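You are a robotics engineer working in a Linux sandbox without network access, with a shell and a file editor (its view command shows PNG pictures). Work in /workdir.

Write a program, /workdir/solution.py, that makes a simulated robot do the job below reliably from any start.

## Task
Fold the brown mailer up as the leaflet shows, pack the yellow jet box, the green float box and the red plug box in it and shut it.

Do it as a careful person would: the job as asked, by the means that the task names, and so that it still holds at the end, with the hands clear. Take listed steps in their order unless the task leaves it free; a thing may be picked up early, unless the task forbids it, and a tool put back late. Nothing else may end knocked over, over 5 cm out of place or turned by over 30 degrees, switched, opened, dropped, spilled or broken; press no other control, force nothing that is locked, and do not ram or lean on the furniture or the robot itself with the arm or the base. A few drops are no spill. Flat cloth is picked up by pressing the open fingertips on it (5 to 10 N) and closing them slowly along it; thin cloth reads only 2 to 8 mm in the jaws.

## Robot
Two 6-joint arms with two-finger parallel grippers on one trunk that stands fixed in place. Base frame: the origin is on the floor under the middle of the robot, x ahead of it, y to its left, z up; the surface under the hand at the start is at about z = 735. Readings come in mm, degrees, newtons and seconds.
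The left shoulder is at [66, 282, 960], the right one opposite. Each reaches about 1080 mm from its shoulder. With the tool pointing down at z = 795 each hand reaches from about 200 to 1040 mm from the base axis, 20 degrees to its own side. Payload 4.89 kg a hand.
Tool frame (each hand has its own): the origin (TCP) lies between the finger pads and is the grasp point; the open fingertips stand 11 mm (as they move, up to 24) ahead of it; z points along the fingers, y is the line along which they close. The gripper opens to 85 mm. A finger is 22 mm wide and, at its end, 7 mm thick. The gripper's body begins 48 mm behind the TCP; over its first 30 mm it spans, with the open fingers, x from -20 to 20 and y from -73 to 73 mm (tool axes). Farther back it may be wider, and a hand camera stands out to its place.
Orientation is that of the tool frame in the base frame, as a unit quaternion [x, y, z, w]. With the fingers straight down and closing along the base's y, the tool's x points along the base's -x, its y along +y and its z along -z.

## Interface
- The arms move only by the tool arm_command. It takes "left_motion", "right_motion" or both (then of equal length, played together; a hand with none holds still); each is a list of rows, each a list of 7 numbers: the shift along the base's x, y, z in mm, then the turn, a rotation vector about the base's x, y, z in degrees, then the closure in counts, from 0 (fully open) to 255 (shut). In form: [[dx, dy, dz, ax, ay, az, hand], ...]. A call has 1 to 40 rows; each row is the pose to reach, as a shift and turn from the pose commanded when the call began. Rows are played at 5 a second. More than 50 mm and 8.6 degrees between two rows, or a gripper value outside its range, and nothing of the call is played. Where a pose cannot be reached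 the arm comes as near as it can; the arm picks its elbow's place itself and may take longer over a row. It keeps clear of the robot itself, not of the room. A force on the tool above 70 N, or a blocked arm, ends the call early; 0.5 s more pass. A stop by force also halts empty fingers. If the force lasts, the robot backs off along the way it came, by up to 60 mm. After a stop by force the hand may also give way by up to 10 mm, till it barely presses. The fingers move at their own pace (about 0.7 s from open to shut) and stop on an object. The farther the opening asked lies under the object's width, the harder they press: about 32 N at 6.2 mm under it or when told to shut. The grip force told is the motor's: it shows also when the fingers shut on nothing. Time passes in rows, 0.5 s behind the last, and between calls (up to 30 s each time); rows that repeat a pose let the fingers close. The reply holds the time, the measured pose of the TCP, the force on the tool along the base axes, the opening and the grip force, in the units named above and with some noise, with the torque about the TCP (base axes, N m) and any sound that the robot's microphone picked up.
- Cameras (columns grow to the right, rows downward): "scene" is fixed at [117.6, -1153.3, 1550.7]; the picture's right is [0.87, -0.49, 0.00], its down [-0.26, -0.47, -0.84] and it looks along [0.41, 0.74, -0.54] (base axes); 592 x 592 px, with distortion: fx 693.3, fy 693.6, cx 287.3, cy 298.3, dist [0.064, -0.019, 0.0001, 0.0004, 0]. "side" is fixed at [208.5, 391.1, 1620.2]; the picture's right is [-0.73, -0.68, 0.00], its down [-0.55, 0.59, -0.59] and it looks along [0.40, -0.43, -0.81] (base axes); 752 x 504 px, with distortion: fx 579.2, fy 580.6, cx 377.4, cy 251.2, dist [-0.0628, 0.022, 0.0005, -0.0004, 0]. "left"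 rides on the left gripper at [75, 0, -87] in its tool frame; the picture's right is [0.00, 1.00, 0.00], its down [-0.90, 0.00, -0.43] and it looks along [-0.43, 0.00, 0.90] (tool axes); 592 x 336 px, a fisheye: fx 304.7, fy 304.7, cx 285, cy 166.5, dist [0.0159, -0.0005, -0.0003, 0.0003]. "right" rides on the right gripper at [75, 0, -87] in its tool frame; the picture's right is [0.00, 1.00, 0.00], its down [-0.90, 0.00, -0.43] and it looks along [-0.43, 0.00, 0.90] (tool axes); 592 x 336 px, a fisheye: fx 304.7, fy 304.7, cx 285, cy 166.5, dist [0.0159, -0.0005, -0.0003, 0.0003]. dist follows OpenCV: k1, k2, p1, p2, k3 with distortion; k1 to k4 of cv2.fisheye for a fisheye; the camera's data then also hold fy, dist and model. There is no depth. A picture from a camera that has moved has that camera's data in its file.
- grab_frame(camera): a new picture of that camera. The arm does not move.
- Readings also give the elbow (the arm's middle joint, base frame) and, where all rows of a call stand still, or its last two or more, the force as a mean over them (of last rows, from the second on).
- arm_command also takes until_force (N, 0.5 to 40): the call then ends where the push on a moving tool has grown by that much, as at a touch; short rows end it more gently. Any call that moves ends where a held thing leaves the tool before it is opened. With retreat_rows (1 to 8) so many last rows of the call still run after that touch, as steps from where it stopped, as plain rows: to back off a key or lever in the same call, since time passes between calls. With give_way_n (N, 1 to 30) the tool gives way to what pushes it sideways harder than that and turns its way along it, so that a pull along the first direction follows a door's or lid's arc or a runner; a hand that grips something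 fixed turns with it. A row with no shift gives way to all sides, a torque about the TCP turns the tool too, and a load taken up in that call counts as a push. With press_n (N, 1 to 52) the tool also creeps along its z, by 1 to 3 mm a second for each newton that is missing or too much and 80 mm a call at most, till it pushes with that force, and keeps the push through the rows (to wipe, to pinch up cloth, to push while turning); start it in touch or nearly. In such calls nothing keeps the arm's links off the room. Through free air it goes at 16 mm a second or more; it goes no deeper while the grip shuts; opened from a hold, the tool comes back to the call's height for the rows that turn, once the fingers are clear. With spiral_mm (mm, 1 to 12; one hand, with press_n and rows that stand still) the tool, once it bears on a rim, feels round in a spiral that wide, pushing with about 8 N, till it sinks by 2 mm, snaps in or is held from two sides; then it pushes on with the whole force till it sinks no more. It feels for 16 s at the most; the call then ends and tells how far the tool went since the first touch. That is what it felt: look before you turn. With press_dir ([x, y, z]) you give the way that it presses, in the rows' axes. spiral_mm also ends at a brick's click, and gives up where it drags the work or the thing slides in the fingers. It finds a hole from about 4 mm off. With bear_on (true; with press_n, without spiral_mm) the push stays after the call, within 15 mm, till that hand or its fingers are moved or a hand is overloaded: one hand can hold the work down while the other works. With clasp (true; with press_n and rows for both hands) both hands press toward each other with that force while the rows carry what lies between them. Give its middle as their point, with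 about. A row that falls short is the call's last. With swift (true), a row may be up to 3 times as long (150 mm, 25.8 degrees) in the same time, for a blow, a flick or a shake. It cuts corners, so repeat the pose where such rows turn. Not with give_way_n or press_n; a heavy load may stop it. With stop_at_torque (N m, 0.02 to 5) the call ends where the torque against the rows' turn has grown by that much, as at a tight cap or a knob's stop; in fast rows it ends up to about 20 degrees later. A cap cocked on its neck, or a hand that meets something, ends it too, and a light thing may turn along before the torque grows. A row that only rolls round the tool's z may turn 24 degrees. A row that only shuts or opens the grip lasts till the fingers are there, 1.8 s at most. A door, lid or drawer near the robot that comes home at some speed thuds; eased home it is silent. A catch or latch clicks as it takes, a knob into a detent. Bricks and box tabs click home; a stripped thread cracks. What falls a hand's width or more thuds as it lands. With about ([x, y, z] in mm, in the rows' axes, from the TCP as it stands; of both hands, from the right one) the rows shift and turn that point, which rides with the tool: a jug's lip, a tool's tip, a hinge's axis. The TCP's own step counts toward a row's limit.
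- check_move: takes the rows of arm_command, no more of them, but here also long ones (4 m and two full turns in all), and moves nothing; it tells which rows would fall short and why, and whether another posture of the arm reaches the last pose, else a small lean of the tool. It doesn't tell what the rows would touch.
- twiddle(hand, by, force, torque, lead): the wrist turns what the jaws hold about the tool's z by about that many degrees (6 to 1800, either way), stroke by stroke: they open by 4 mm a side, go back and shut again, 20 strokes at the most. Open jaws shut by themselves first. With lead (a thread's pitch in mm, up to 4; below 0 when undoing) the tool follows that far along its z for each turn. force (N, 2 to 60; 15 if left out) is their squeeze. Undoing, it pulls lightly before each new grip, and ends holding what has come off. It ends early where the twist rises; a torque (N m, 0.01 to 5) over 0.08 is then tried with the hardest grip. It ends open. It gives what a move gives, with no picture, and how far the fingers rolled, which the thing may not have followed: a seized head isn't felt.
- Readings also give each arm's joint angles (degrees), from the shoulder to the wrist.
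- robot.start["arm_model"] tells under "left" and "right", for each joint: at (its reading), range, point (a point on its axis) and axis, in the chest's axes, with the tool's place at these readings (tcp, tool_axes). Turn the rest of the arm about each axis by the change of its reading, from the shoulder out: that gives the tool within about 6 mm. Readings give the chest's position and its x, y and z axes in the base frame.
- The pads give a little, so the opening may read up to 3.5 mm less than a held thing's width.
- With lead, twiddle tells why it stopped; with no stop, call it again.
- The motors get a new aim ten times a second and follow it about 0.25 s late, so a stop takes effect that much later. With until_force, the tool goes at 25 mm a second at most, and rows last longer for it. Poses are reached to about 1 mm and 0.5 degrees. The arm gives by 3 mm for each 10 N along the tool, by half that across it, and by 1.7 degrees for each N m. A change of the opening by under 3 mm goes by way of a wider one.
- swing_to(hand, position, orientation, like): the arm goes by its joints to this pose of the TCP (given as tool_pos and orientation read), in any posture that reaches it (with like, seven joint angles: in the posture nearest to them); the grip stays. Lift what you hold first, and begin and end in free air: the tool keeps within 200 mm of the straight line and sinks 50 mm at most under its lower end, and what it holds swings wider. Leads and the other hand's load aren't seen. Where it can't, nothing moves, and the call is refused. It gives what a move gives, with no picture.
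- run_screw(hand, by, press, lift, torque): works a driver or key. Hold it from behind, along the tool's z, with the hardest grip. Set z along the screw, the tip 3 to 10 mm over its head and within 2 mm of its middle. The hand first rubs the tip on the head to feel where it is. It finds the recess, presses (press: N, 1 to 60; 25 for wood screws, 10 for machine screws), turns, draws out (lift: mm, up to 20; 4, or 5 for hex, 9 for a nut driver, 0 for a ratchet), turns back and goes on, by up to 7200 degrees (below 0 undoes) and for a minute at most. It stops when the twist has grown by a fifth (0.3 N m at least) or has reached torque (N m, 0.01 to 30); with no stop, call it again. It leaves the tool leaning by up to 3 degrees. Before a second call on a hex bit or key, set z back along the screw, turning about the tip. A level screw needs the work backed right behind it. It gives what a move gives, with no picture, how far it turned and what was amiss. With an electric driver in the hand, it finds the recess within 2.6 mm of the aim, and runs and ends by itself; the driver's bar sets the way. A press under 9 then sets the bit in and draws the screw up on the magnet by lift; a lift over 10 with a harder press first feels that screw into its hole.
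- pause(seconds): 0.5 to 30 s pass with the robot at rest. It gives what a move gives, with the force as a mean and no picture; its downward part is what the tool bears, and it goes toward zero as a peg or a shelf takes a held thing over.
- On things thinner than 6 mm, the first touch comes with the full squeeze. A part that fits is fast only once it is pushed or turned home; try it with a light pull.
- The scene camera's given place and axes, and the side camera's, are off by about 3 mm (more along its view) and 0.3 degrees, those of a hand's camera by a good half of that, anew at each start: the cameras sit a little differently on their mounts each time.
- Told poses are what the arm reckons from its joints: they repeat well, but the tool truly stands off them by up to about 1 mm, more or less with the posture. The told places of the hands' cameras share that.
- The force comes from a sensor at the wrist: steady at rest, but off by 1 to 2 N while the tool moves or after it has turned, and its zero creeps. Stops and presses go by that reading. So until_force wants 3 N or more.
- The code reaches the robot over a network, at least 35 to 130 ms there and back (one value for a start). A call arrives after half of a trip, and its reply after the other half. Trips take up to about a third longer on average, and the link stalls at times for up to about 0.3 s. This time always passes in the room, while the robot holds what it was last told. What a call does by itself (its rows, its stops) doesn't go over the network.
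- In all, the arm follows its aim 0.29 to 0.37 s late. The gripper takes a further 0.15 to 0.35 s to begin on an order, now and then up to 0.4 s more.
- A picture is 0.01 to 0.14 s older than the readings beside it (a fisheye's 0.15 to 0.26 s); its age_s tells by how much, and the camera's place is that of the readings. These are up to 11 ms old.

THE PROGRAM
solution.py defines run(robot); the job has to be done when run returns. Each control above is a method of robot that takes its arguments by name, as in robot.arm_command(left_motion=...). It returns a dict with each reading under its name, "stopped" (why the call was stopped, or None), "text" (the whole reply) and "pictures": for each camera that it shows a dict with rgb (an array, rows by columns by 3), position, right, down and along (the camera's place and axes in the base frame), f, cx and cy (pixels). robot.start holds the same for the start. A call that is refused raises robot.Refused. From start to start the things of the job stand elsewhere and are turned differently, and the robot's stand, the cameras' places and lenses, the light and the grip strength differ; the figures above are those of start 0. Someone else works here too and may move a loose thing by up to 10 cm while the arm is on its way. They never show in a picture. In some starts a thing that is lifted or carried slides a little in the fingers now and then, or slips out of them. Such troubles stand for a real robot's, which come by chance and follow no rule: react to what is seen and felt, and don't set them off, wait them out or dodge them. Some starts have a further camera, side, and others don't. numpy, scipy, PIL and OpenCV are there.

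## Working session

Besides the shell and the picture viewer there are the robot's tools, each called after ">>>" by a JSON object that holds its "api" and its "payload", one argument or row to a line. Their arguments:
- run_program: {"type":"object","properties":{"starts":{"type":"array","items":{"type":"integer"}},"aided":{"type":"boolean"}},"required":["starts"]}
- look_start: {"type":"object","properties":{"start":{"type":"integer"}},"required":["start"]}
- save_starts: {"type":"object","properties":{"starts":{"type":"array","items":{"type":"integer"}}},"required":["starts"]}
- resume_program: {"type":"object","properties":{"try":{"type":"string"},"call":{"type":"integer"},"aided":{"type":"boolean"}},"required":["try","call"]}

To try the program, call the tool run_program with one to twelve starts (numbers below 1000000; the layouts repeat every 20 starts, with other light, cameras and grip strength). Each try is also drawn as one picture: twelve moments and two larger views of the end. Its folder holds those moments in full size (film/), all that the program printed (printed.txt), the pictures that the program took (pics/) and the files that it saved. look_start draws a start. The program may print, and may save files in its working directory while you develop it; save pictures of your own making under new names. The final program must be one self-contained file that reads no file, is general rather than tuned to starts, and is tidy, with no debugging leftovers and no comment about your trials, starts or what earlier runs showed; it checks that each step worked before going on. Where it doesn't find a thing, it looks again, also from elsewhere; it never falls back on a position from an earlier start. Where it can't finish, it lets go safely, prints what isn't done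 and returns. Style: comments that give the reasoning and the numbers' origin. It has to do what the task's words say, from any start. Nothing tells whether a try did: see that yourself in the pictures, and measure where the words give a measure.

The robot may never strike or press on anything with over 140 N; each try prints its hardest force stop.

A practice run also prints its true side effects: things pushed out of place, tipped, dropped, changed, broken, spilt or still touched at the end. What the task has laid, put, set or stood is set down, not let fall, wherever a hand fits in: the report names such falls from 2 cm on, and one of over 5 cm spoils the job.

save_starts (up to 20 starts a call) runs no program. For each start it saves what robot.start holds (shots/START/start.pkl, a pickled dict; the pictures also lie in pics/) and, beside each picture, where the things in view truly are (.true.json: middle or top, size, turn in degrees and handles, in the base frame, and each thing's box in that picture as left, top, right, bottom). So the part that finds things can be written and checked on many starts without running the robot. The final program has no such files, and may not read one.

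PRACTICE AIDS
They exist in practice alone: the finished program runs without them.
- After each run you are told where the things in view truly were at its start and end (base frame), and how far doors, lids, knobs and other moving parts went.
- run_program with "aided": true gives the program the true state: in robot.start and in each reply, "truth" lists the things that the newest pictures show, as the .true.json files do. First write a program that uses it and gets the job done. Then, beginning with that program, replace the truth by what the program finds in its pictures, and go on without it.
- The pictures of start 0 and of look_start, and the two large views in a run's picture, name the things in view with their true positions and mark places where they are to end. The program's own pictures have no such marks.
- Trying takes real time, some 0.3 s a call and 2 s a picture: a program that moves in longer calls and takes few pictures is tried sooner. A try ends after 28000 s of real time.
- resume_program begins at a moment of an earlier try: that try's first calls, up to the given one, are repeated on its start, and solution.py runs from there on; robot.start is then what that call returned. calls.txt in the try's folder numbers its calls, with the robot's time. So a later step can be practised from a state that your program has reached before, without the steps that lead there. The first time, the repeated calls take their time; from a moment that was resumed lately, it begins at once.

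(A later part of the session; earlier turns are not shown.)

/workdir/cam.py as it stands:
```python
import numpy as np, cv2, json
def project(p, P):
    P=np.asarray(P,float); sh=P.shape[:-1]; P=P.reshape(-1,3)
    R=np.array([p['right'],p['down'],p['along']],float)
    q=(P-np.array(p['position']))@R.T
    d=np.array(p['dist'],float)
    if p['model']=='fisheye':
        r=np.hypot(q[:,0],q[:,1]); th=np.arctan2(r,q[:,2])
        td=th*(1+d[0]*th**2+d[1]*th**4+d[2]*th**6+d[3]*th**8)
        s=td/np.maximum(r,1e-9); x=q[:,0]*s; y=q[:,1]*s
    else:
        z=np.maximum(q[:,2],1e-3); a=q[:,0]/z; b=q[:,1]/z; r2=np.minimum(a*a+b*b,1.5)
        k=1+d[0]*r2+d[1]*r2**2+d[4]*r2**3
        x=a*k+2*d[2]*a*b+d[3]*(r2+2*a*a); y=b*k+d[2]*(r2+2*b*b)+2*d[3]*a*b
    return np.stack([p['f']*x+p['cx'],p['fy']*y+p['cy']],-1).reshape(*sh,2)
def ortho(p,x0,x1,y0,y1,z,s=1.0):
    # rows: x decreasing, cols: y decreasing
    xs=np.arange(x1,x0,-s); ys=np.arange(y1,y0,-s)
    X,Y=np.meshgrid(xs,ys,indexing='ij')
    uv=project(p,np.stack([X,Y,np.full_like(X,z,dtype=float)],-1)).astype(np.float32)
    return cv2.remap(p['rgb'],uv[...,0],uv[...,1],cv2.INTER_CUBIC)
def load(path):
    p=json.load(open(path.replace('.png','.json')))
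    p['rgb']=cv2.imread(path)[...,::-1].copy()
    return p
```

```bash
cd /workdir; cat runs/003*/printed.txt | cut -c1-260; ls runs/003*/pics/*right.png
```

```text
{'name': 'brown mailer', 'centre': [510.0, 83.0, 736.0], 'size': [176.0, 108.0, 3.0], 'yaw': -90.0, 'tilt': 0, 'foot_top_z': [735.0, 738.0]}
{'name': 'brown mailer back wall', 'centre': [597.0, 83.0, 736.0], 'moves': 'turns', 'axis': [0.0, -1.0, 0.0], 'pivot': [564.0, 83.0, 736.0], 'now': -0.0, 'shut_open': [90.0, 0.0]}
{'name': 'brown mailer front wall', 'centre': [424.0, 83.0, 736.0], 'moves': 'turns', 'axis': [0.0, 1.0, 0.0], 'pivot': [456.0, 83.0, 736.0], 'now': -0.0, 'shut_open': [90.0, 0.0]}
{'name': 'brown mailer inside', 'top': [514.0, 83.0, 738.0], 'size': [132.0, 81.0], 'yaw': -90.0}
{'name': 'brown mailer left back ear', 'centre': [595.0, 192.0, 736.0], 'handles': [[591.0, 210.0, 736.0]], 'moves': 'turns', 'axis': [1.0, 0.0, 0.0], 'pivot': [597.0, 168.0, 736.0], 'now': 0.0, 'shut_open': [90.0, 0.0]}
{'name': 'brown mailer left front ear', 'centre': [425.0, 192.0, 736.0], 'handles': [[428.0, 210.0, 736.0]], 'moves': 'turns', 'axis': [1.0, 0.0, 0.0], 'pivot': [422.0, 168.0, 736.0], 'now': -0.0, 'shut_open': [90.0, 0.0]}
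{'name': 'brown mailer left inner wall', 'centre': [509.0, 275.0, 736.0], 'handles': [[509.0, 299.0, 736.0]], 'moves': 'turns', 'axis': [1.0, 0.0, 0.0], 'pivot': [509.0, 243.0, 736.0], 'now': 0.0, 'shut_open': [90.0, 0.0]}
{'name': 'brown mailer left lid wing', 'centre': [681.0, 184.0, 736.0], 'handles': [[691.0, 209.0, 736.0]], 'moves': 'turns', 'axis': [1.0, 0.0, 0.0], 'pivot': [680.0, 161.0, 736.0], 'now': 0.0, 'shut_open': [90.0, 0.0]}
{'name': 'brown mailer left outer wall', 'centre': [510.0, 204.0, 736.0], 'moves': 'turns', 'axis': [1.0, 0.0, 0.0], 'pivot': [510.0, 171.0, 736.0], 'now': -0.0, 'shut_open': [90.0, 0.0]}
{'name': 'brown mailer left wall top', 'centre': [509.0, 240.0, 736.0], 'moves': 'turns', 'axis': [1.0, 0.0, 0.0], 'pivot': [509.0, 236.0, 736.0], 'now': 0.0, 'shut_open': [90.0, 0.0]}
{'name': 'brown mailer lid', 'centre': [681.0, 84.0, 736.0], 'moves': 'turns', 'axis': [0.0, -1.0, 0.0], 'pivot': [629.0, 83.0, 736.0], 'now': -0.0, 'shut_open': [90.0, 0.0]}
{'name': 'brown mailer right back ear', 'centre': [595.0, -25.0, 736.0], 'handles': [[591.0, -44.0, 736.0]], 'moves': 'turns', 'axis': [-1.0, 0.0, 0.0], 'pivot': [597.0, -2.0, 736.0], 'now': 0.0, 'shut_open': [90.0, 0.0]}
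{'name': 'brown mailer right front ear', 'centre': [425.0, -26.0, 736.0], 'handles': [[429.0, -44.0, 736.0]], 'moves': 'turns', 'axis': [-1.0, 0.0, 0.0], 'pivot': [423.0, -2.0, 736.0], 'now': -0.0, 'shut_open': [90.0, 0.0]}
{'name': 'brown mailer right inner wall', 'centre': [510.0, -109.0, 736.0], 'handles': [[510.0, -133.0, 736.0]], 'moves': 'turns', 'axis': [-1.0, 0.0, 0.0], 'pivot': [510.0, -77.0, 736.0], 'now': 0.0, 'shut_open': [90.0, 0.0]}
{'name': 'brown mailer right lid wing', 'centre': [682.0, -17.0, 736.0], 'handles': [[692.0, -41.0, 736.0]], 'moves': 'turns', 'axis': [-1.0, 0.0, 0.0], 'pivot': [680.0, 7.0, 736.0], 'now': 0.0, 'shut_open': [90.0, 0.0]}
{'name': 'brown mailer right outer wall', 'centre': [510.0, -38.0, 736.0], 'moves': 'turns', 'axis': [-1.0, 0.0, 0.0], 'pivot': [510.0, -5.0, 736.0], 'now': -0.0, 'shut_open': [90.0, 0.0]}
{'name': 'brown mailer right wall top', 'centre': [510.0, -74.0, 736.0], 'moves': 'turns', 'axis': [-1.0, 0.0, 0.0], 'pivot': [510.0, -70.0, 736.0], 'now': 0.0, 'shut_open': [90.0, 0.0]}
{'name': 'brown mailer tuck flap', 'centre': [763.0, 84.0, 736.0], 'handles': [[784.0, 84.0, 736.0]], 'moves': 'turns', 'axis': [0.0, -1.0, 0.0], 'pivot': [734.0, 84.0, 736.0], 'now': -0.0, 'shut_open': [90.0, 0.0]}
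{'name': 'green float box', 'centre': [678.0, 319.0, 747.0], 'size': [60.0, 50.0, 24.0], 'yaw': -146.0, 'tilt': 0, 'foot_top_z': [735.0, 759.0]}
{'name': 'red plug box', 'centre': [494.0, -287.0, 746.0], 'size': [85.0, 22.0, 22.0], 'yaw': -45.0, 'tilt': 0, 'foot_top_z': [735.0, 757.0]}
{'name': 'yellow jet box', 'centre': [510.0, 402.0, 743.0], 'size': [70.0, 45.0, 17.0], 'yaw': -81.0, 'tilt': 0, 'foot_top_z': [735.0, 752.0]}
runs/003_start14/pics/000_right.png
runs/003_start14/pics/003_right.png
runs/003_start14/pics/006_right.png
runs/003_start14/pics/008_right.png
runs/003_start14/pics/010_right.png
runs/003_start14/pics/013_right.png
runs/003_start14/pics/015_right.png
runs/003_start14/pics/017_right.png
runs/003_start14/pics/020_right.png
```

```bash
cd /workdir; python3 - <<'E'
from cam import *
s=0.3
us=np.arange(295,-130,-s); vs=np.arange(235,-235,-s)
U,V=np.meshgrid(us,vs,indexing='ij')
a=np.radians(0.2)
P=np.stack([510.1+U*np.cos(a)-V*np.sin(a),83.1+U*np.sin(a)+V*np.cos(a),0*U+737.8],-1)
acc=0;W=0
for n in (3,6,8,10,13,15,17,20):
    p=load(f'runs/003_start14/pics/{n:03d}_right.png')
    uv=project(p,P).astype(np.float32)
    im=cv2.remap(p['rgb'],uv[...,0],uv[...,1],cv2.INTER_CUBIC).astype(float)
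    w=np.exp(-(((uv[...,0]-285)/50)**2+((uv[...,1]-130)/40)**2))*(uv[...,1]>1)+1e-200
    acc=acc+im*w[...,None];W=W+w
im=np.clip((acc/W[...,None]-60)*1.5,0,255).astype(np.uint8)[...,::-1].copy()
for u in range(-120,291,10):
    for v in range(-230,231,10):
        cv2.circle(im,(int(round((235-v)/s)),int(round((295-u)/s))),2 if u%50==0 and v%50==0 else 1,(255,0,0) if u%50==0 and v%50==0 else (0,0,255),-1)
for u in range(-100,291,50): cv2.putText(im,str(u),(0,int((295-u)/s)),0,.5,(255,255,255))
for v in range(-200,231,50): cv2.putText(im,str(v),(int((235-v)/s),12),0,.5,(255,255,255))
cv2.imwrite('v/a.png',im)
E
```

```text
<stdin>:14: RuntimeWarning: invalid value encountered in divide
<stdin>:14: RuntimeWarning: invalid value encountered in cast
```

View /workdir/v/a.png

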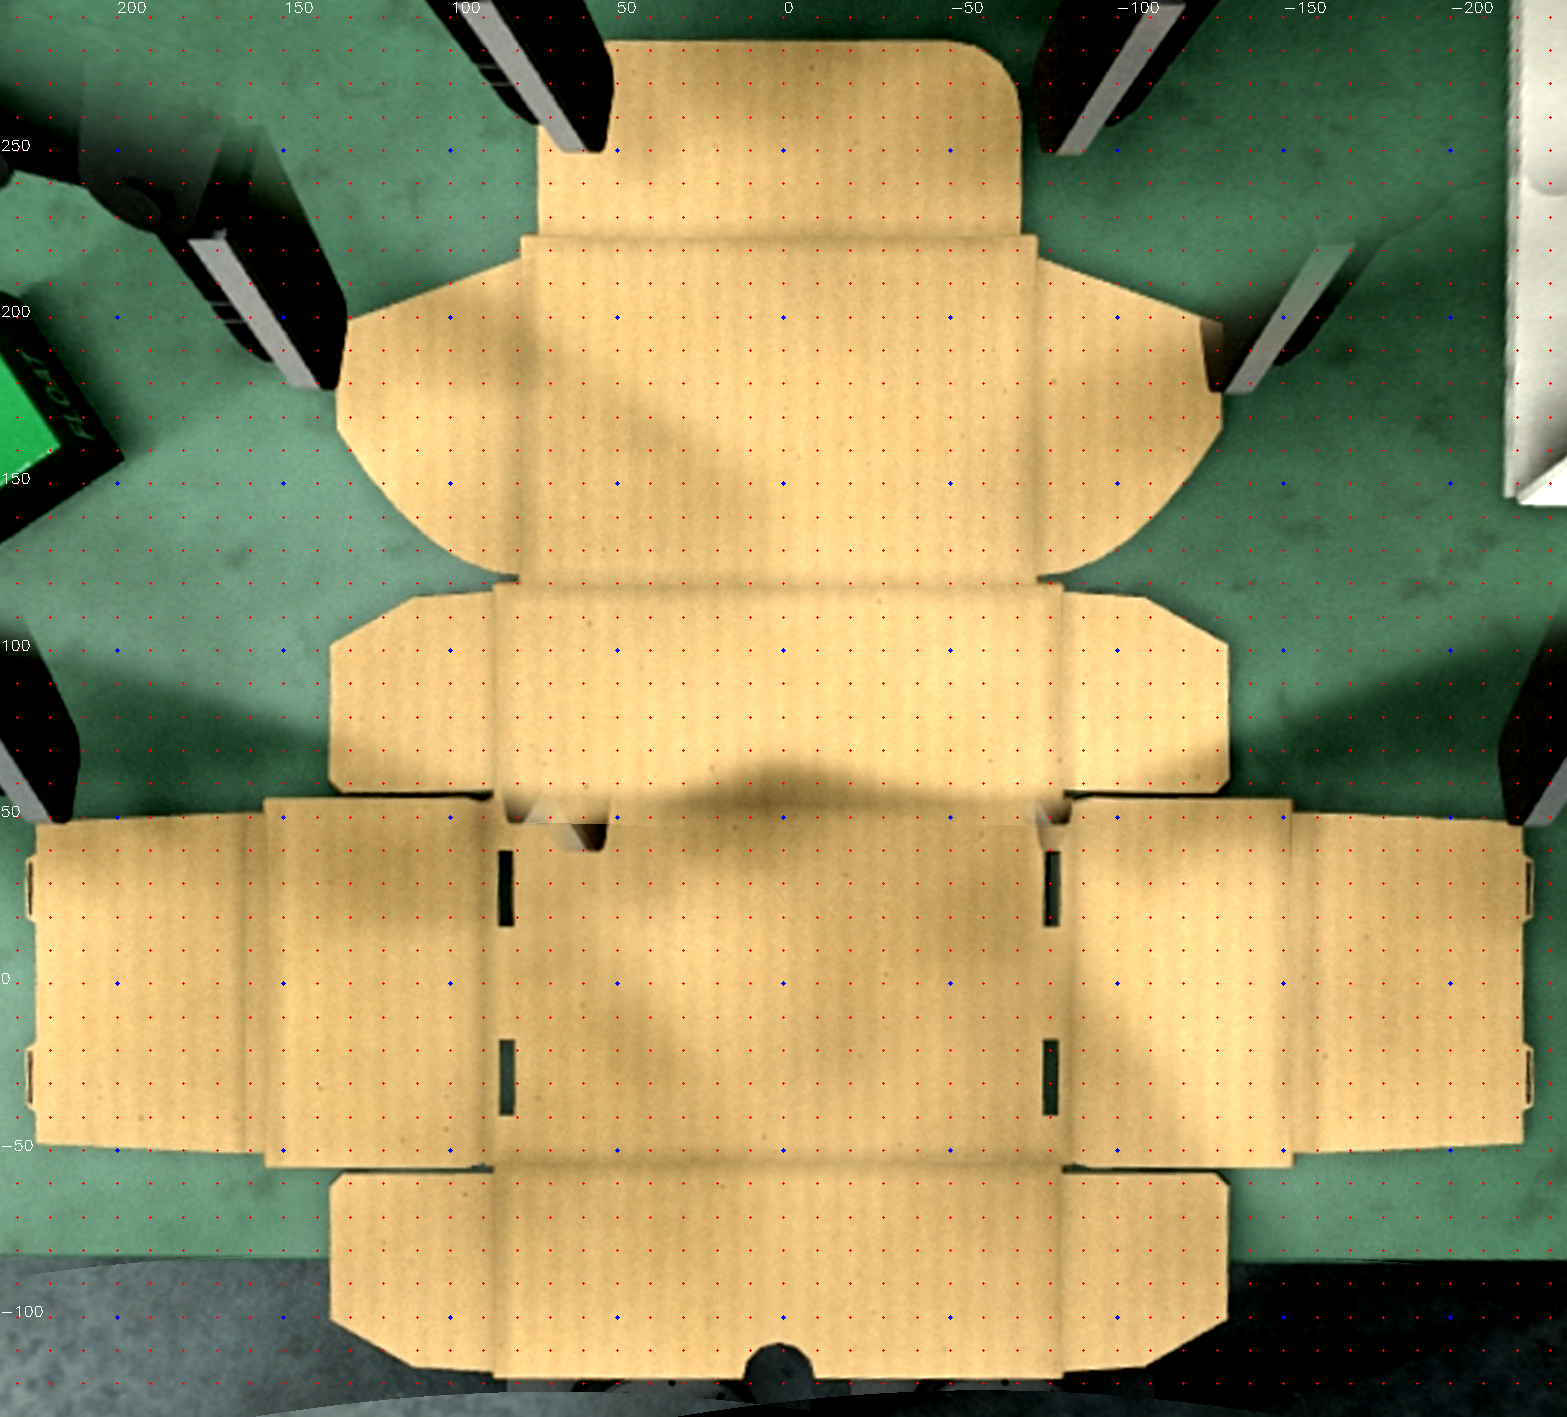

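```bash
cd /workdir; python3 -c "import matplotlib; print('mpl')"; pip list 2>/dev/null | head -30; which gcc g++ cc; cat > dev/lib1.py <<'E'
import numpy as np, cv2, pickle
from scipy.spatial.transform import Rotation as Rot
L,Rt='left','right'
def unit(v):
    v=np.asarray(v,float); return v/np.linalg.norm(v)
def sin(a): return np.sin(np.radians(a))
def cos(a): return np.cos(np.radians(a))
def rot(ax,deg): return Rot.from_rotvec(unit(ax)*deg,degrees=True).as_matrix()
U,V,W=np.eye(3)
DOWN=np.diag([-1.,1,-1])
def frame(z,x):
    z=unit(z); x=unit(np.asarray(x,float)-z*np.dot(x,z))
    return np.stack([x,np.cross(z,x),z],1)
SH={'front wall':'F','back wall':'B','lid':'Lid','tuck flap':'T'}
for s_ in('left','right'):
    for a_,b_ in(('front ear','fe'),('back ear','be'),('outer wall','o'),('wall top','t'),('inner wall','i'),('lid wing','w')): SH[s_+' '+a_]=s_[0].upper()+b_
class Bot:
    def __init__(s,robot):
        s.r=robot; s.last=robot.start; s.c={}; s.f=open('log.txt','w'); s.n=0
        for h in(L,Rt):
            s.c[h]=(None,None,float(np.clip(round(255*(1-s.last[h+'_opening']/85.)),0,255))); s.sync(h)
        s.O=np.zeros(3); s.A=np.eye(3)
    def true_frame(s):
        t=[t for t in s.last['truth'] if t['name']=='brown mailer'][0]
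        s.O=np.array([*t['centre'][:2],735.]); s.A=rot(W,t['yaw']+90)
    def meas(s,h): return np.array(s.last[h+'_tool_pos']),Rot.from_quat(s.last[h+'_orientation']).as_matrix()
    def sync(s,h): s.c[h]=(*s.meas(h),s.c[h][2])
    def pose(s,p,R,g=255,at=(0,0,24)):
        R=s.A@R; return (s.O+s.A@np.asarray(p,float)-R@np.asarray(at,float),R,g)
    def say(s,*a): print(*a,file=s.f,flush=True)
    def log(s,tag,hs=()):
        o=s.last; t=f"{s.n} {tag} t={o.get('t')}"
        for h in hs:
            p,R=s.meas(h); f=np.array(o.get(h+'_mean force',o[h+'_wrist_force']))
            t+=f" | {h[0]} tip{np.round(s.A.T@(p+R[:,2]*24-s.O),1).tolist()} e{np.round(s.A.T@(p-s.c[h][0]),1).tolist()} F{np.round(s.A.T@f,1).tolist()} o{o[h+'_opening']}".replace(', ',',')
        if o['stopped']: t+=' STOP:'+str(o['stopped'])[:60]
        for k in o:
            if 'sound' in k or 'heard' in k: t+=f' {k}:{o[k]}'
        s.say(t,s.angles(o))
    def angles(s,o):
        a={SH[x['name'][13:]]:x['now'] for x in o.get('truth',[]) if 'now' in x}
        m=[(x['centre'],x['yaw'],x['tilt']) for x in o.get('truth',[]) if x['name']=='brown mailer']
        return ' '.join(f'{k}={v:.0f}' for k,v in sorted(a.items()) if abs(v)>0.6)+' '+str(m).replace('.0','').replace(' ','')
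    def pic(s,c):
        o=s.r.grab_frame(camera=c); s.n+=1; s.say(s.n,'pic',c,s.angles(o)); return o['pictures'][c]
    def go(s,way,v=40,w=8,hold=0,tag='',**kw):
        way={h:(x if isinstance(x,list) else [x]) for h,x in way.items()}
        m=max(len(x) for x in way.values()); rows={h:[] for h in way}; cur=dict(s.c)
        for i in range(m):
            seg={}; n=1
            for h,x in way.items():
                p,R,g=x[min(i,len(x)-1)]; p0,R0,g0=cur[h]
                rv=Rot.from_matrix(R@R0.T).as_rotvec(); seg[h]=(p0,R0,g0,p-p0,rv,g); cur[h]=(p,R,g)
                n=max(n,int(np.ceil(np.linalg.norm(p-p0)/v)),int(np.ceil(np.degrees(np.linalg.norm(rv))/w)))
            for h,(p0,R0,g0,d,rv,g) in seg.items():
                rows[h]+=[(p0+d*k/n,Rot.from_rotvec(rv*k/n).as_matrix()@R0,g) for k in range(1,n+1)]
        for h in rows: rows[h]+=[rows[h][-1]]*hold
        N=len(rows[h])
        for i in range(0,N,40):
            args={h+'_motion':[[*map(float,p-s.c[h][0]),*map(float,Rot.from_matrix(R@s.c[h][1].T).as_rotvec(degrees=True)),float(g)] for p,R,g in r[i:i+40]] for h,r in rows.items()}
            s.last=s.r.arm_command(**args,**kw); s.n+=1
            for h,r in rows.items(): s.c[h]=r[i:i+40][-1]
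            s.log(tag,list(rows))
            if s.last['stopped'] or 'press_n' in kw or 'give_way_n' in kw:
                for h in rows: s.sync(h)
            if s.last['stopped']: break
        return s.last
    def shift(s,h,d,g=None):
        p,R,g0=s.c[h]; return (p+s.A@np.asarray(d,float),R,g0 if g is None else g)
E
cat > dev/e3.py <<'E'
def run(robot):
    b=Bot(robot); b.true_frame()
    RL=rot(U,-35)@rot(W,-90)@DOWN   # leaning to +v, camera at +v
    RL=rot(U,-35)@DOWN
    RR=DOWN
    b.go({L:b.pose([25,30,150],RL),Rt:b.pose([0,-100,250],RR,0)},hold=2)
    b.pic(Rt)
    b.go({L:b.pose([25,30,20],RL),Rt:b.pose([0,-245,15],RR)},hold=2)
    b.go({L:b.shift(L,[0,0,-25])},v=2,until_force=12,tag='hold'); b.say(b.last['text'])
    b.go({Rt:b.shift(Rt,[0,0,-25])},v=1.5,until_force=4,tag='table')
    b.go({Rt:b.shift(Rt,[0,0,0]),L:b.shift(L,[0,0,0])},hold=2,tag='rest')
    for i in range(3): b.go({Rt:b.shift(Rt,[0,0,.5])},hold=2,tag='up')
    b.go({Rt:b.shift(Rt,[0,25,0])},v=1,until_force=3,tag='edge')
    b.go({Rt:b.shift(Rt,[0,0,0])},hold=2,tag='rest')
    for i in range(6): b.go({Rt:b.shift(Rt,[0,.2+.25*i,5])},v=2,hold=2,tag='lift')
    b.pic('scene'); b.pic(Rt)
    for i in range(6): b.go({Rt:b.shift(Rt,[0,15,0])},v=4,hold=2,tag='in')
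    b.pic('scene')
    b.go({Rt:[b.shift(Rt,[0,-100,0]),b.shift(Rt,[0,-100,150])]},v=15,hold=2,tag='out')
    R2=rot(V,-45)@DOWN
    b.go({Rt:[b.pose([-150,-30,150],R2),b.pose([-150,-30,-15],R2)]},hold=2)
    b.pic('scene')
    def arc(a,r=50,off=11): return b.pose([-54-r*cos(a)-off*sin(a),-30,1.5+r*sin(a)-off*cos(a)],rot(V,-80+min(a,70)*.5)@DOWN)
    b.go({Rt:[b.pose([-140,-30,-12],rot(V,-80)@DOWN),arc(0)]},v=10,hold=2)
    for top in(30,60,90,120,145):
        b.go({Rt:[arc(a) for a in range(0,top+1,5)]},hold=2,tag=f'to{top}')
        b.go({Rt:[arc(a) for a in range(top,-1,-5)]},hold=2,tag=f'back')
    b.pic('scene')
    b.last=robot.pause(seconds=20); b.log('pause')
    b.pic('scene')
E
cat dev/lib1.py dev/e3.py > solution.py
```

```text
Traceback (most recent call last):
  File "<string>", line 1, in <module>
    import matplotlib; print('mpl')
    ^^^^^^^^^^^^^^^^^
ModuleNotFoundError: No module named 'matplotlib'
which: no gcc in (/usr/local/sbin:/usr/local/bin:/usr/sbin:/usr/bin:/sbin:/bin)
which: no g++ in (/usr/local/sbin:/usr/local/bin:/usr/sbin:/usr/bin:/sbin:/bin)
which: no cc in (/usr/local/sbin:/usr/local/bin:/usr/sbin:/usr/bin:/sbin:/bin)
```

>>> {"api": "run_program", "payload": {
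  "starts": [0],
  "aided": true
}}

```text
start 0: the program ran to its end; ended at 127 s after 43 calls; force stops 0; side effects: parts mailer is still touched; picture: runs/004_start0/film.png
truly, at the start (base frame, mm): brown mailer middle [636.0, -62.0, 736.0], turned -79.0 degrees; yellow jet box middle [610.0, 318.0, 743.0], turned 139.0 degrees; brown mailer inside top [640.0, -62.0, 738.0], turned -79.0 degrees; green float box middle [765.0, 219.0, 747.0], turned -18.0 degrees; red plug box middle [721.0, -391.0, 746.0], turned 62.0 degrees; brown mailer right inner wall middle [671.0, -251.0, 736.0], turned to 0.0 degrees (shut 90.0, open 0.0); brown mailer right wall top middle [664.0, -217.0, 736.0], turned to 0.0 degrees (shut 90.0, open 0.0); brown mailer right outer wall middle [658.0, -181.0, 736.0], turned to -0.0 degrees (shut 90.0, open 0.0); brown mailer right front ear middle [572.0, -185.0, 736.0], turned to -0.0 degrees (shut 90.0, open 0.0); brown mailer right back ear middle [739.0, -154.0, 736.0], turned to 0.0 degrees (shut 90.0, open 0.0); brown mailer front wall middle [551.0, -78.0, 736.0], turned to 0.0 degrees (shut 90.0, open 0.0); brown mailer right lid wing middle [823.0, -130.0, 736.0], turned to 0.0 degrees (shut 90.0, open 0.0); brown mailer left inner wall middle [601.0, 127.0, 736.0], turned to 0.0 degrees (shut 90.0, open 0.0); brown mailer back wall middle [721.0, -46.0, 736.0], turned to -0.0 degrees (shut 90.0, open 0.0); mailer leaflet middle [903.0, -438.0, 868.0], turned -84.0 degrees; brown mailer left wall top middle [607.0, 92.0, 736.0], turned to 0.0 degrees (shut 90.0, open 0.0)
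truly, at the end (base frame, mm): brown mailer middle [636.0, -62.0, 736.0], turned -79.0 degrees; yellow jet box middle [610.0, 318.0, 743.0], turned 139.0 degrees; brown mailer inside top [640.0, -62.0, 738.0], turned -79.0 degrees; green float box middle [765.0, 219.0, 747.0], turned -18.0 degrees; red plug box middle [721.0, -391.0, 746.0], turned 62.0 degrees; brown mailer back wall middle [721.0, -47.0, 736.0], turned to -0.0 degrees (shut 90.0, open 0.0); brown mailer front wall middle [551.0, -78.0, 736.0], turned to 0.0 degrees (shut 90.0, open 0.0); brown mailer left outer wall middle [614.0, 57.0, 736.0], turned to 0.0 degrees (shut 90.0, open 0.0); brown mailer left back ear middle [700.0, 60.0, 737.0], turned to 0.0 degrees (shut 90.0, open 0.0); brown mailer right front ear middle [572.0, -185.0, 737.0], turned to 0.0 degrees (shut 90.0, open 0.0); brown mailer left wall top middle [607.0, 92.0, 736.0], turned to -0.0 degrees (shut 90.0, open 0.0); brown mailer left front ear middle [533.0, 29.0, 737.0], turned to 0.0 degrees (shut 90.0, open 0.0); brown mailer left inner wall middle [601.0, 126.0, 736.0], turned to 0.0 degrees (shut 90.0, open 0.0); brown mailer lid middle [805.0, -31.0, 736.0], turned to 0.0 degrees (shut 90.0, open 0.0); brown mailer left lid wing middle [786.0, 68.0, 736.0], turned to 0.0 degrees (shut 90.0, open 0.0); brown mailer right back ear middle [740.0, -154.0, 736.0], turned to 0.0 degrees (shut 90.0, open 0.0)
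truly, parts that move: brown mailer right inner wall turns from 90 (shut) to 0 (open) degrees: 0 at the start, 0 to 0 on the way, 0 at the end; brown mailer right wall top turns from 90 (shut) to 0 (open) degrees: 0 at the start, 0 to 0 on the way, -0 at the end; brown mailer right outer wall turns from 90 (shut) to 0 (open) degrees: -0 at the start, -0 to -0 on the way, 0 at the end; brown mailer right front ear turns from 90 (shut) to 0 (open) degrees: -0 at the start, -0 to -0 on the way, 0 at the end; brown mailer right back ear turns from 90 (shut) to 0 (open) degrees: 0 at the start, 0 to 0 on the way, 0 at the end; brown mailer front wall turns from 90 (shut) to 0 (open) degrees: 0 at the start, 0 to 0 on the way, 0 at the end; brown mailer right lid wing turns from 90 (shut) to 0 (open) degrees: 0 at the start, 0 to 0 on the way, 0 at the end; brown mailer left inner wall turns from 90 (shut) to 0 (open) degrees: 0 at the start, 0 to 0 on the way, 0 at the end
```

```bash
cd /workdir; cat runs/004*/log.txt | cut -c1-260; ls runs/004*/pics/*.png
```

```text
1  t=3.0 | l tip[25.0,29.7,150.1] e[0.1,-0.2,0.0] F[-0.9,-1.8,-0.2] o0.0 | r tip[0.1,-99.5,249.8] e[0.0,0.5,-0.2] F[0.4,-0.1,0.2] o85.3  [([636,-62,736],-79,0)]
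2 pic right  [([636,-62,736],-79,0)]
3  t=5.7 | l tip[25.0,29.7,20.0] e[0.1,-0.2,-0.1] F[-1.0,-1.3,-0.2] o0.0 | r tip[-0.1,-245.2,15.2] e[0.0,-0.2,0.2] F[0.9,-0.3,-0.1] o0.0  [([636,-62,736],-79,0)]
4 hold t=8.9 | l tip[25.3,29.9,4.9] e[0.3,0.0,9.8] F[-0.9,0.1,2.9] o0.0 STOP:stopped in row 13 (left hand): the force on the tool changed  [([636,-62,736],-79,0)]
t: 8.9
left_tool_pos: [652.5, -14.2, 759.5]
left_orientation: [-0.089, 0.949, -0.301, 0.029]
left_wrist_force: [-0.9, -0.1, 2.9]
left_wrist_torque: [-0.08, -0.05, 0.02]
left_opening: 0.0
left_grasp_force: 25.9
left_joint angles: [15.6, 46.7, 0.0, 99.1, 163.3, 58.9, 31.2]
left_elbow: [355.9, 330.0, 1251.0]
right_tool_pos: [682.8, -302.7, 774.4]
right_orientation: [-0.096, 0.995, 0.001, -0.002]
right_wrist_force: [0.3, 0.1, 0.2]
right_wrist_torque: [-0.02, 0.02, 0.01]
right_opening: 0.0
right_grasp_force: 23.3
right_joint angles: [-1.6, 36.3, 0.0, 100.5, 136.6, 90.0, -12.5]
right_elbow: [311.9, -419.9, 1302.0]
left joints allow a turn about the tool's z of: [200.0, -140.0]
chest position: [-0.1, 0.1, 960.1]
chest axes: [[1.0, 0.0, 0.0], [0.0, 1.0, 0.0], [0.0, 0.0, 1.0]]
stopped in row 13 (left hand): the force on the tool changed by as much as was asked; the commanded pose now lies on the row's line, as far along as the tool got
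5 table t=12.1 | r tip[-0.1,-244.9,-0.2] e[-0.0,0.0,9.8] F[0.1,-0.4,0.6] o0.0 STOP:stopped in row 13 (right hand): the force on the tool change  [([636,-62,736],-79,0)]
6 rest t=13.5 | r tip[-0.1,-244.9,-0.2] e[0.0,0.0,0.0] F[-0.1,-0.4,0.2] o0.0 | l tip[25.3,29.9,5.2] e[-0.0,-0.1,0.3] F[0.1,-0.1,0.5] o0.0  [([636,-62,736],-79,0)]
7 up t=14.9 | r tip[-0.1,-244.9,-0.2] e[0.0,0.0,-0.5] F[-0.0,-0.4,0.1] o0.0  [([636,-62,736],-79,0)]
8 up t=16.2 | r tip[0.1,-245.2,0.9] e[0.2,-0.2,0.1] F[0.0,-0.0,-0.1] o0.0  [([636,-62,736],-79,0)]
9 up t=17.6 | r tip[0.0,-245.2,0.9] e[0.2,-0.2,-0.4] F[0.1,-0.1,-0.1] o0.0  [([636,-62,736],-79,0)]
10 edge t=22.2 | r tip[0.5,-227.7,2.3] e[0.5,-7.8,1.0] F[0.4,1.4,2.5] o0.0 STOP:stopped in row 20 (right hand): the force on the tool change  [([636,-62,736],-79,0)]
11 rest t=23.5 | r tip[0.4,-227.9,2.2] e[-0.0,-0.2,-0.1] F[0.3,1.3,2.4] o0.0  [([636,-62,736],-79,0)]
12 lift t=25.3 | r tip[0.1,-227.7,6.1] e[-0.3,-0.1,-1.2] F[-0.1,-0.1,-0.1] o0.0  [([636,-62,736],-79,0)]
13 lift t=27.1 | r tip[0.1,-227.9,11.3] e[-0.2,-0.8,-1.0] F[0.0,-0.1,-0.5] o0.0  [([636,-62,736],-79,0)]
14 lift t=28.9 | r tip[0.6,-227.0,16.1] e[0.2,-0.7,-1.2] F[-0.0,-0.2,-0.3] o0.0  [([636,-62,736],-79,0)]
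15 lift t=30.6 | r tip[-0.4,-226.1,21.3] e[-0.7,-0.7,-1.0] F[-0.2,-0.2,-0.4] o0.0  [([636,-62,736],-79,0)]
16 lift t=32.4 | r tip[0.1,-225.4,26.2] e[-0.3,-1.2,-1.1] F[-0.1,-0.1,-0.3] o0.0  [([636,-62,736],-79,0)]
17 lift t=34.2 | r tip[0.2,-223.9,30.9] e[-0.2,-1.1,-1.4] F[-0.0,-0.1,-0.4] o0.0  [([636,-62,736],-79,0)]
18 pic scene  [([636,-62,736],-79,0)]
19 pic right  [([636,-62,736],-79,0)]
20 in t=36.4 | r tip[-0.3,-208.6,31.1] e[-0.7,-0.9,-1.2] F[-0.0,-0.4,0.2] o0.0  [([636,-62,736],-79,0)]
21 in t=38.3 | r tip[-0.0,-193.6,31.3] e[-0.4,-0.8,-1.0] F[0.0,-0.5,-0.0] o0.0  [([636,-62,736],-79,0)]
22 in t=40.3 | r tip[0.2,-178.7,31.3] e[-0.1,-0.9,-1.0] F[-0.4,-0.5,0.1] o0.0  [([636,-62,736],-79,0)]
23 in t=42.3 | r tip[0.2,-163.5,31.7] e[-0.2,-0.7,-0.6] F[-0.2,-0.6,-0.1] o0.0  [([636,-62,736],-79,0)]
24 in t=44.3 | r tip[0.2,-148.5,31.2] e[-0.2,-0.8,-1.1] F[-0.3,-0.7,0.0] o0.0  [([636,-62,736],-79,0)]
25 in t=46.2 | r tip[-0.1,-133.2,31.1] e[-0.5,-0.4,-1.2] F[-0.2,-0.5,-0.1] o0.0  [([636,-62,736],-79,0)]
26 pic scene  [([636,-62,736],-79,0)]
27 out t=50.9 | r tip[0.0,-233.6,181.4] e[-0.3,-0.8,-0.9] F[-0.4,-0.0,-0.2] o0.0  [([636,-62,736],-79,0)]
28  t=54.5 | r tip[-150.7,-30.6,-16.4] e[-0.5,-0.4,-1.3] F[1.5,0.0,0.9] o0.0  [([636,-62,736],-79,0)]
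29 pic scene  [([636,-62,736],-79,0)]
30  t=56.4 | r tip[-140.8,-29.8,-13.8] e[-35.8,0.3,-0.7] F[1.6,0.4,0.7] o0.0  [([636,-62,736],-79,0)]
31 to30 t=59.0 | r tip[-140.4,-29.6,13.1] e[-35.8,0.5,-0.7] F[1.3,-0.0,-0.2] o0.0  [([636,-62,736],-79,0)]
32 back t=61.5 | r tip[-141.0,-29.7,-13.9] e[-36.0,0.4,-0.7] F[1.9,0.1,1.5] o0.0  [([636,-62,736],-79,0)]
33 to60 t=65.3 | r tip[-127.4,-29.8,35.8] e[-36.3,0.4,-0.8] F[1.0,0.1,-0.1] o0.0  [([636,-62,736],-79,0)]
34 back t=69.1 | r tip[-140.9,-30.2,-13.2] e[-36.0,-0.0,-0.2] F[1.8,0.4,1.3] o0.0  [([636,-62,736],-79,0)]
35 to90 t=74.1 | r tip[-103.8,-29.7,48.2] e[-36.0,0.5,-0.9] F[0.7,0.1,0.0] o0.0  [([636,-62,736],-79,0)]
36 back t=79.0 | r tip[-141.4,-30.0,-13.5] e[-36.5,0.2,-0.4] F[1.8,0.1,1.2] o0.0  [([636,-62,736],-79,0)]
37 to120 t=85.2 | r tip[-77.9,-30.1,47.7] e[-36.5,0.0,-0.2] F[0.6,-0.3,0.3] o0.0  [([636,-62,736],-79,0)]
38 back t=91.5 | r tip[-140.9,-30.0,-13.5] e[-36.0,0.1,-0.4] F[1.5,0.3,1.3] o0.0  [([636,-62,736],-79,0)]
39 to145 t=98.7 | r tip[-58.6,-29.6,36.3] e[-36.4,0.5,-0.5] F[0.6,-0.3,0.4] o0.0  [([636,-62,736],-79,0)]
40 back t=105.9 | r tip[-140.4,-29.7,-13.6] e[-35.5,0.4,-0.5] F[1.8,0.0,1.2] o0.0  [([636,-62,736],-79,0)]
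41 pic scene  [([636,-62,736],-79,0)]
41 pause t=126.7  [([636,-62,736],-79,0)]
42 pic scene  [([636,-62,736],-79,0)]
runs/004_start0/pics/000_left.png
runs/004_start0/pics/000_right.png
runs/004_start0/pics/000_scene.png
runs/004_start0/pics/000_side.png
runs/004_start0/pics/002_right.png
runs/004_start0/pics/024_scene.png
runs/004_start0/pics/025_right.png
runs/004_start0/pics/034_scene.png
runs/004_start0/pics/038_scene.png
runs/004_start0/pics/057_scene.png
runs/004_start0/pics/060_scene.png
```

```bash
cd /workdir; python3 - <<'E'
import re
s=open('dev/lib1.py').read()
s=s.replace("""        for k in o:
            if 'sound' in k or 'heard' in k: t+=f' {k}:{o[k]}'
""","""        for ln in o['text'].split('\\n'):
            if not ln.startswith(('t:','left_','right_','chest','stopped','left joints allow','right joints allow')): t+=' TXT:'+ln[:150]
""").replace("import numpy as np, cv2, pickle","import numpy as np, cv2, pickle, time\nT0=time.time()").replace("t={o.get('t')}\"","t={o.get('t')}/{time.time()-T0:.0f}\"")
open('dev/lib1.py','w').write(s)
E
cat > dev/e3.py <<'E'
def run(robot):
    b=Bot(robot); b.true_frame(); b.A=rot(W,10.5)
    RL=rot(U,-35)@DOWN
    RR=rot(W,90)@DOWN   # camera at -v
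    at=(-11,0,24)
    b.go({L:b.pose([35,50,100],RL),Rt:b.pose([0,-150,200],DOWN,0)},hold=1)
    b.pic(Rt)
    b.go({L:[b.pose([35,50,10],RL),b.pose([35,50,-1],RL)],Rt:[b.pose([0,-228,10],RR,at=at),b.pose([0,-228,-.5],RR,at=at)]},hold=2)
    b.go({Rt:b.pose([0,-222.5,-.5],RR,at=at)},v=2,hold=2,tag='edge')
    def arc(a,be,r=134.2): return b.pose([0,-88.2-r*cos(a),-.5+r*sin(a)],rot(U,be)@RR,at=at)
    b.go({Rt:b.pose([0,-221.8,-.5],RR,at=at)},v=2,hold=2,tag='edge')
    b.go({Rt:[arc(a,0,133.6) for a in(1,2,3,4)]},hold=2,tag='lift')
    b.go({Rt:[arc(4+2*k,7*k,133.6) for k in range(1,7)]},hold=2,tag='lift')
    b.go({Rt:[arc(16,42,110)]},v=5,hold=2,tag='under')
    b.pic('scene')
    b.go({Rt:[arc(25,42,50)]},v=15,hold=2,tag='under')
    for top in (60,90):
        b.go({Rt:[arc(a,42,50) for a in range(30,top+1,15)]},hold=2,tag=f'to{top}')
        b.go({Rt:[arc(a,42,80) for a in (45,10)]},hold=2,tag=f'back')
    RR=DOWN
    b.go({Rt:[b.pose([0,-240,30],rot(U,42)@rot(W,90)@DOWN),b.pose([-150,-160,30],DOWN),b.pose([-125,-50,10],RR,at=at),b.pose([-125,-50,-.5],RR,at=at)]},hold=1)
    b.pic(Rt)
    def arc(a,be,r=64): return b.pose([-54-r*cos(a),-50,-.5+r*sin(a)],rot(V,-be)@RR,at=at)
    b.go({Rt:arc(0,0)},v=2,hold=2,tag='edge')
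    b.go({Rt:[arc(4*k,6*k) for k in range(1,7)]},hold=2,tag='lift')
    b.go({Rt:[arc(30,36,50)]},v=5,hold=2,tag='under')
    for top in (90,120,150):
        b.go({Rt:[arc(a,36,50) for a in range(30,top+1,15)]},hold=2,tag=f'to{top}')
        b.go({Rt:[arc(a,36,70) for a in range(top-10,20,-30)]},hold=2,tag=f'back')
    b.last=robot.pause(seconds=5); b.log('pause')
    b.pic('scene')
E
cat dev/lib1.py dev/e3.py > solution.py
```

```text
(no output)
```

>>> {"api": "run_program", "payload": {
  "starts": [0],
  "aided": true
}}

```text
start 0: the program ran to its end; ended at 56 s after 27 calls; force stops 0; side effects: parts mailer is still touched; picture: runs/005_start0/film.png
truly, at the start (base frame, mm): brown mailer middle [636.0, -62.0, 736.0], turned -79.0 degrees; yellow jet box middle [610.0, 318.0, 743.0], turned 139.0 degrees; brown mailer inside top [640.0, -62.0, 738.0], turned -79.0 degrees; green float box middle [765.0, 219.0, 747.0], turned -18.0 degrees; red plug box middle [721.0, -391.0, 746.0], turned 62.0 degrees; brown mailer right inner wall middle [671.0, -251.0, 736.0], turned to 0.0 degrees (shut 90.0, open 0.0); brown mailer right wall top middle [664.0, -217.0, 736.0], turned to 0.0 degrees (shut 90.0, open 0.0); brown mailer right outer wall middle [658.0, -181.0, 736.0], turned to -0.0 degrees (shut 90.0, open 0.0); brown mailer right front ear middle [572.0, -185.0, 736.0], turned to -0.0 degrees (shut 90.0, open 0.0); brown mailer right back ear middle [739.0, -154.0, 736.0], turned to 0.0 degrees (shut 90.0, open 0.0); brown mailer front wall middle [551.0, -78.0, 736.0], turned to 0.0 degrees (shut 90.0, open 0.0); brown mailer right lid wing middle [823.0, -130.0, 736.0], turned to 0.0 degrees (shut 90.0, open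 0.0); brown mailer left inner wall middle [601.0, 127.0, 736.0], turned to 0.0 degrees (shut 90.0, open 0.0); brown mailer back wall middle [721.0, -46.0, 736.0], turned to -0.0 degrees (shut 90.0, open 0.0); mailer leaflet middle [903.0, -438.0, 868.0], turned -84.0 degrees; brown mailer left wall top middle [607.0, 92.0, 736.0], turned to 0.0 degrees (shut 90.0, open 0.0)
truly, at the end (base frame, mm): brown mailer middle [636.0, -62.0, 736.0], turned -79.0 degrees; yellow jet box middle [610.0, 318.0, 743.0], turned 139.0 degrees; brown mailer inside top [640.0, -61.0, 738.0], turned -79.0 degrees; green float box middle [765.0, 219.0, 747.0], turned -18.0 degrees; red plug box middle [721.0, -391.0, 746.0], turned 62.0 degrees; brown mailer left back ear middle [700.0, 61.0, 737.0], turned to 0.0 degrees (shut 90.0, open 0.0); brown mailer left outer wall middle [614.0, 57.0, 736.0], turned to 0.0 degrees (shut 90.0, open 0.0); brown mailer back wall middle [722.0, -46.0, 736.0], turned to 0.0 degrees (shut 90.0, open 0.0); brown mailer front wall middle [552.0, -78.0, 737.0], turned to 1.2 degrees (shut 90.0, open 0.0); brown mailer right front ear middle [573.0, -185.0, 737.0], turned to -0.0 degrees (shut 90.0, open 0.0); brown mailer left wall top middle [607.0, 92.0, 737.0], turned to -0.0 degrees (shut 90.0, open 0.0); brown mailer left front ear middle [533.0, 29.0, 737.0], turned to 0.0 degrees (shut 90.0, open 0.0); brown mailer left inner wall middle [601.0, 127.0, 737.0], turned to -0.0 degrees (shut 90.0, open 0.0); brown mailer left lid wing middle [786.0, 69.0, 736.0], turned to 0.0 degrees (shut 90.0, open 0.0); brown mailer lid middle [805.0, -30.0, 737.0], turned to -0.0 degrees (shut 90.0, open 0.0); brown mailer right outer wall middle [659.0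, -181.0, 737.0], turned to 0.0 degrees (shut 90.0, open 0.0)
truly, parts that move: brown mailer right inner wall turns from 90 (shut) to 0 (open) degrees: 0 at the start, -0.2 to 1.2 on the way, 0.5 at the end; brown mailer right wall top turns from 90 (shut) to 0 (open) degrees: 0 at the start, -0.4 to 1.5 on the way, -0.3 at the end; brown mailer right outer wall turns from 90 (shut) to 0 (open) degrees: -0 at the start, -0 to 2.4 on the way, 0 at the end; brown mailer right front ear turns from 90 (shut) to 0 (open) degrees: -0 at the start, -0 to -0 on the way, -0 at the end; brown mailer right back ear turns from 90 (shut) to 0 (open) degrees: 0 at the start, 0 to 0 on the way, 0 at the end; brown mailer front wall turns from 90 (shut) to 0 (open) degrees: 0 at the start, 0 to 1.3 on the way, 1.2 at the end; brown mailer right lid wing turns from 90 (shut) to 0 (open) degrees: 0 at the start, 0 to 0 on the way, 0 at the end; brown mailer left inner wall turns from 90 (shut) to 0 (open) degrees: 0 at the start, 0 to 0 on the way, -0 at the end
```

```bash
cd /workdir; cat runs/005*/log.txt | cut -c1-260
```

```text
1  t=2.8/5 | l tip[35.3,50.2,99.9] e[0.2,0.2,-0.1] F[-1.1,-1.0,-0.3] o0.0 | r tip[-0.3,-150.0,200.0] e[-0.2,0.0,0.0] F[0.3,-0.4,0.2] o85.3  [([636,-62,736],-79,0)]
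2 pic right  [([636,-62,736],-79,0)]
3  t=6.7/14 | l tip[35.7,49.7,4.1] e[0.6,-0.2,5.0] F[-3.0,0.4,8.8] o0.0 | r tip[-0.3,-239.3,0.0] e[-0.2,-0.3,0.5] F[2.7,-1.0,0.6] o0.0  [([636,-62,736],-79,0)]
4 edge t=8.4/21 | r tip[-0.5,-234.6,0.1] e[-0.5,-1.0,0.6] F[1.9,-3.4,-0.7] o0.0  [([636,-62,736],-79,0)]
5 edge t=9.8/25 | r tip[-0.4,-234.6,0.1] e[-0.4,-1.6,0.6] F[2.4,-6.1,0.8] o0.0  [([636,-62,736],-79,0)]
6 lift t=11.8/33 | r tip[-0.4,-234.0,8.9] e[-0.4,-1.4,0.1] F[2.1,-5.4,-1.1] o0.0 Ri=1 Ro=2 Rt=2 [([636,-62,736],-80,0)]
7 lift t=14.2/42 | r tip[-0.4,-224.8,28.9] e[-0.3,0.1,-0.0] F[5.4,0.4,1.5] o0.0  [([636,-62,736],-80,0)]
8 under t=16.4/48 | r tip[-0.2,-202.2,22.6] e[-0.2,0.0,0.2] F[5.5,0.3,1.4] o0.0  [([636,-62,736],-80,0)]
9 pic scene  [([636,-62,736],-80,0)]
10 under t=18.7/55 | r tip[-0.4,-141.5,13.4] e[-0.3,0.3,0.2] F[5.6,0.1,1.5] o0.0  [([636,-62,736],-80,0)]
11 to60 t=20.4/61 | r tip[-0.6,-120.9,35.6] e[-0.6,0.5,0.2] F[5.2,0.1,1.3] o0.0  [([636,-62,736],-80,0)]
12 back t=22.2/66 | r tip[0.0,-173.7,9.7] e[0.1,1.3,3.5] F[3.6,5.1,11.0] o0.0  [([636,-62,736],-80,0)]
13 to90 t=24.4/72 | r tip[-0.8,-96.3,42.4] e[-0.8,0.2,0.3] F[5.3,0.1,1.3] o0.0  [([636,-62,736],-80,0)]
14 back t=26.4/77 | r tip[-0.0,-173.9,9.7] e[0.1,1.1,3.6] F[3.9,5.4,10.8] o0.0  [([636,-62,736],-80,0)]
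15  t=31.1/91 | r tip[-136.9,-50.1,-0.5] e[-0.8,-0.1,0.0] F[0.2,-0.6,0.2] o0.0  [([636,-62,736],-80,0)]
16 pic right  [([636,-62,736],-80,0)]
17 edge t=33.2/100 | r tip[-129.7,-49.7,-0.2] e[-0.6,0.3,0.3] F[-2.4,-0.2,2.0] o0.0  [([636,-62,736],-80,0)]
18 lift t=35.6/108 | r tip[-122.0,-49.8,19.2] e[-0.6,0.2,0.2] F[1.5,0.1,1.4] o0.0 F=1 [([636,-62,736],-79,0)]
19 under t=37.6/113 | r tip[-106.6,-50.0,18.3] e[-0.3,0.0,0.3] F[1.0,-0.2,0.2] o0.0 F=1 [([636,-62,736],-79,0)]
20 to90 t=39.8/120 | r tip[-63.4,-50.4,43.4] e[-0.4,-0.4,0.4] F[1.3,-0.2,0.4] o0.0 F=1 [([636,-62,736],-79,0)]
21 back t=41.3/124 | r tip[-108.2,-49.7,46.6] e[-0.2,0.3,0.0] F[0.9,-0.3,0.8] o0.0 F=1 [([636,-62,736],-79,0)]
22 to120 t=43.9/131 | r tip[-38.3,-49.9,36.8] e[-0.4,0.1,0.5] F[1.3,-0.2,0.7] o0.0 F=1 [([636,-62,736],-79,0)]
23 back t=45.7/137 | r tip[-107.9,-50.2,47.2] e[0.1,-0.2,0.6] F[0.8,-0.1,0.9] o0.0 F=1 [([636,-62,736],-79,0)]
24 to150 t=48.6/145 | r tip[-19.7,-50.0,17.9] e[-0.1,0.0,-0.1] F[1.3,-0.2,0.7] o0.0 F=1 [([636,-62,736],-79,0)]
25 back t=50.6/151 | r tip[-108.1,-50.1,47.0] e[-0.2,-0.1,0.4] F[0.8,-0.0,1.0] o0.0 F=1 [([636,-62,736],-79,0)]
25 pause t=56.2/165 F=1 [([636,-62,736],-79,0)]
26 pic scene F=1 [([636,-62,736],-79,0)]
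```

```bash
cd /workdir; cat > dev/e3.py <<'E'
def run(robot):
    b=Bot(robot); b.true_frame()
    s0=b.O[0]>600
    if s0: b.A=rot(W,10.5)
    RL=rot(U,-35)@DOWN
    RR=DOWN
    at=(-11,0,24)
    b.go({L:b.pose([35,50,100],RL),Rt:b.pose([0,-150,200],DOWN,0)},hold=1)
    b.pic(Rt)
    if s0:
        b.go({L:[b.pose([35,50,10],RL),b.pose([35,50,-6],RL)],Rt:[b.pose([-124,-50,10],RR,at=at),b.pose([-124,-50,-.5],RR,at=at)]})
        def arc(a,be=0,r=62): return b.pose([-54-r*cos(a),-50,-.5+(r+2)*sin(a)],rot(V,-be)@RR,at=at)
        b.go({Rt:arc(0,0)},v=3,hold=2,tag='edge')
        for a in (10,30,50): b.go({Rt:[arc(a),arc(a+10)]},v=6,tag='lift')
        b.go({Rt:[arc(60,0,75)]},tag='off')
        RR=rot(W,90)@DOWN
        b.go({Rt:[b.pose([-100,-150,80],DOWN),b.pose([0,-228,10],RR,at=at),b.pose([0,-228,-.5],RR,at=at)]})
        def arc(a,be=0,r=133): return b.pose([0,-88.2-r*cos(a),-.5+(r+1)*sin(a)],rot(U,be)@RR,at=at)
        b.go({Rt:arc(0,0)},v=3,hold=2,tag='edge')
        for a in (5,15,25,35,45): b.go({Rt:[arc(a,r=133-a*a/400),arc(a+5,r=133-(a+5)**2/400)]},v=6,tag='lift')
        b.go({Rt:[arc(50,0,145)]},tag='off')
    else:
        def arc(a,be=40,r=55): return b.pose([-54-r*cos(a),-50,-.5+r*sin(a)],rot(V,-be)@RR,at=at)
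        b.go({L:[b.pose([35,50,10],RL),b.pose([35,50,-4],RL)],Rt:[b.pose([-130,-50,20],rot(V,-40)@RR,at=at),b.pose([-125,-50,-15],rot(V,-40)@RR,at=at),arc(-12)]},hold=2)
        for a in (0,10,20,30): b.go({Rt:arc(a)},hold=2,tag=f'to{a}')
        b.go({Rt:arc(-12)},v=20,hold=2,tag='back')
        for top in (60,90,120,150):
            b.go({Rt:[arc(a) for a in range(top-60,top+1,15)]},hold=2,tag=f'to{top}')
            b.go({Rt:[arc(a) for a in range(top-20,top-81,-20)]},hold=2,tag=f'back')
        b.last=robot.pause(seconds=5); b.log('pause')
E
cat dev/lib1.py dev/e3.py > solution.py
```

```text
(no output)
```

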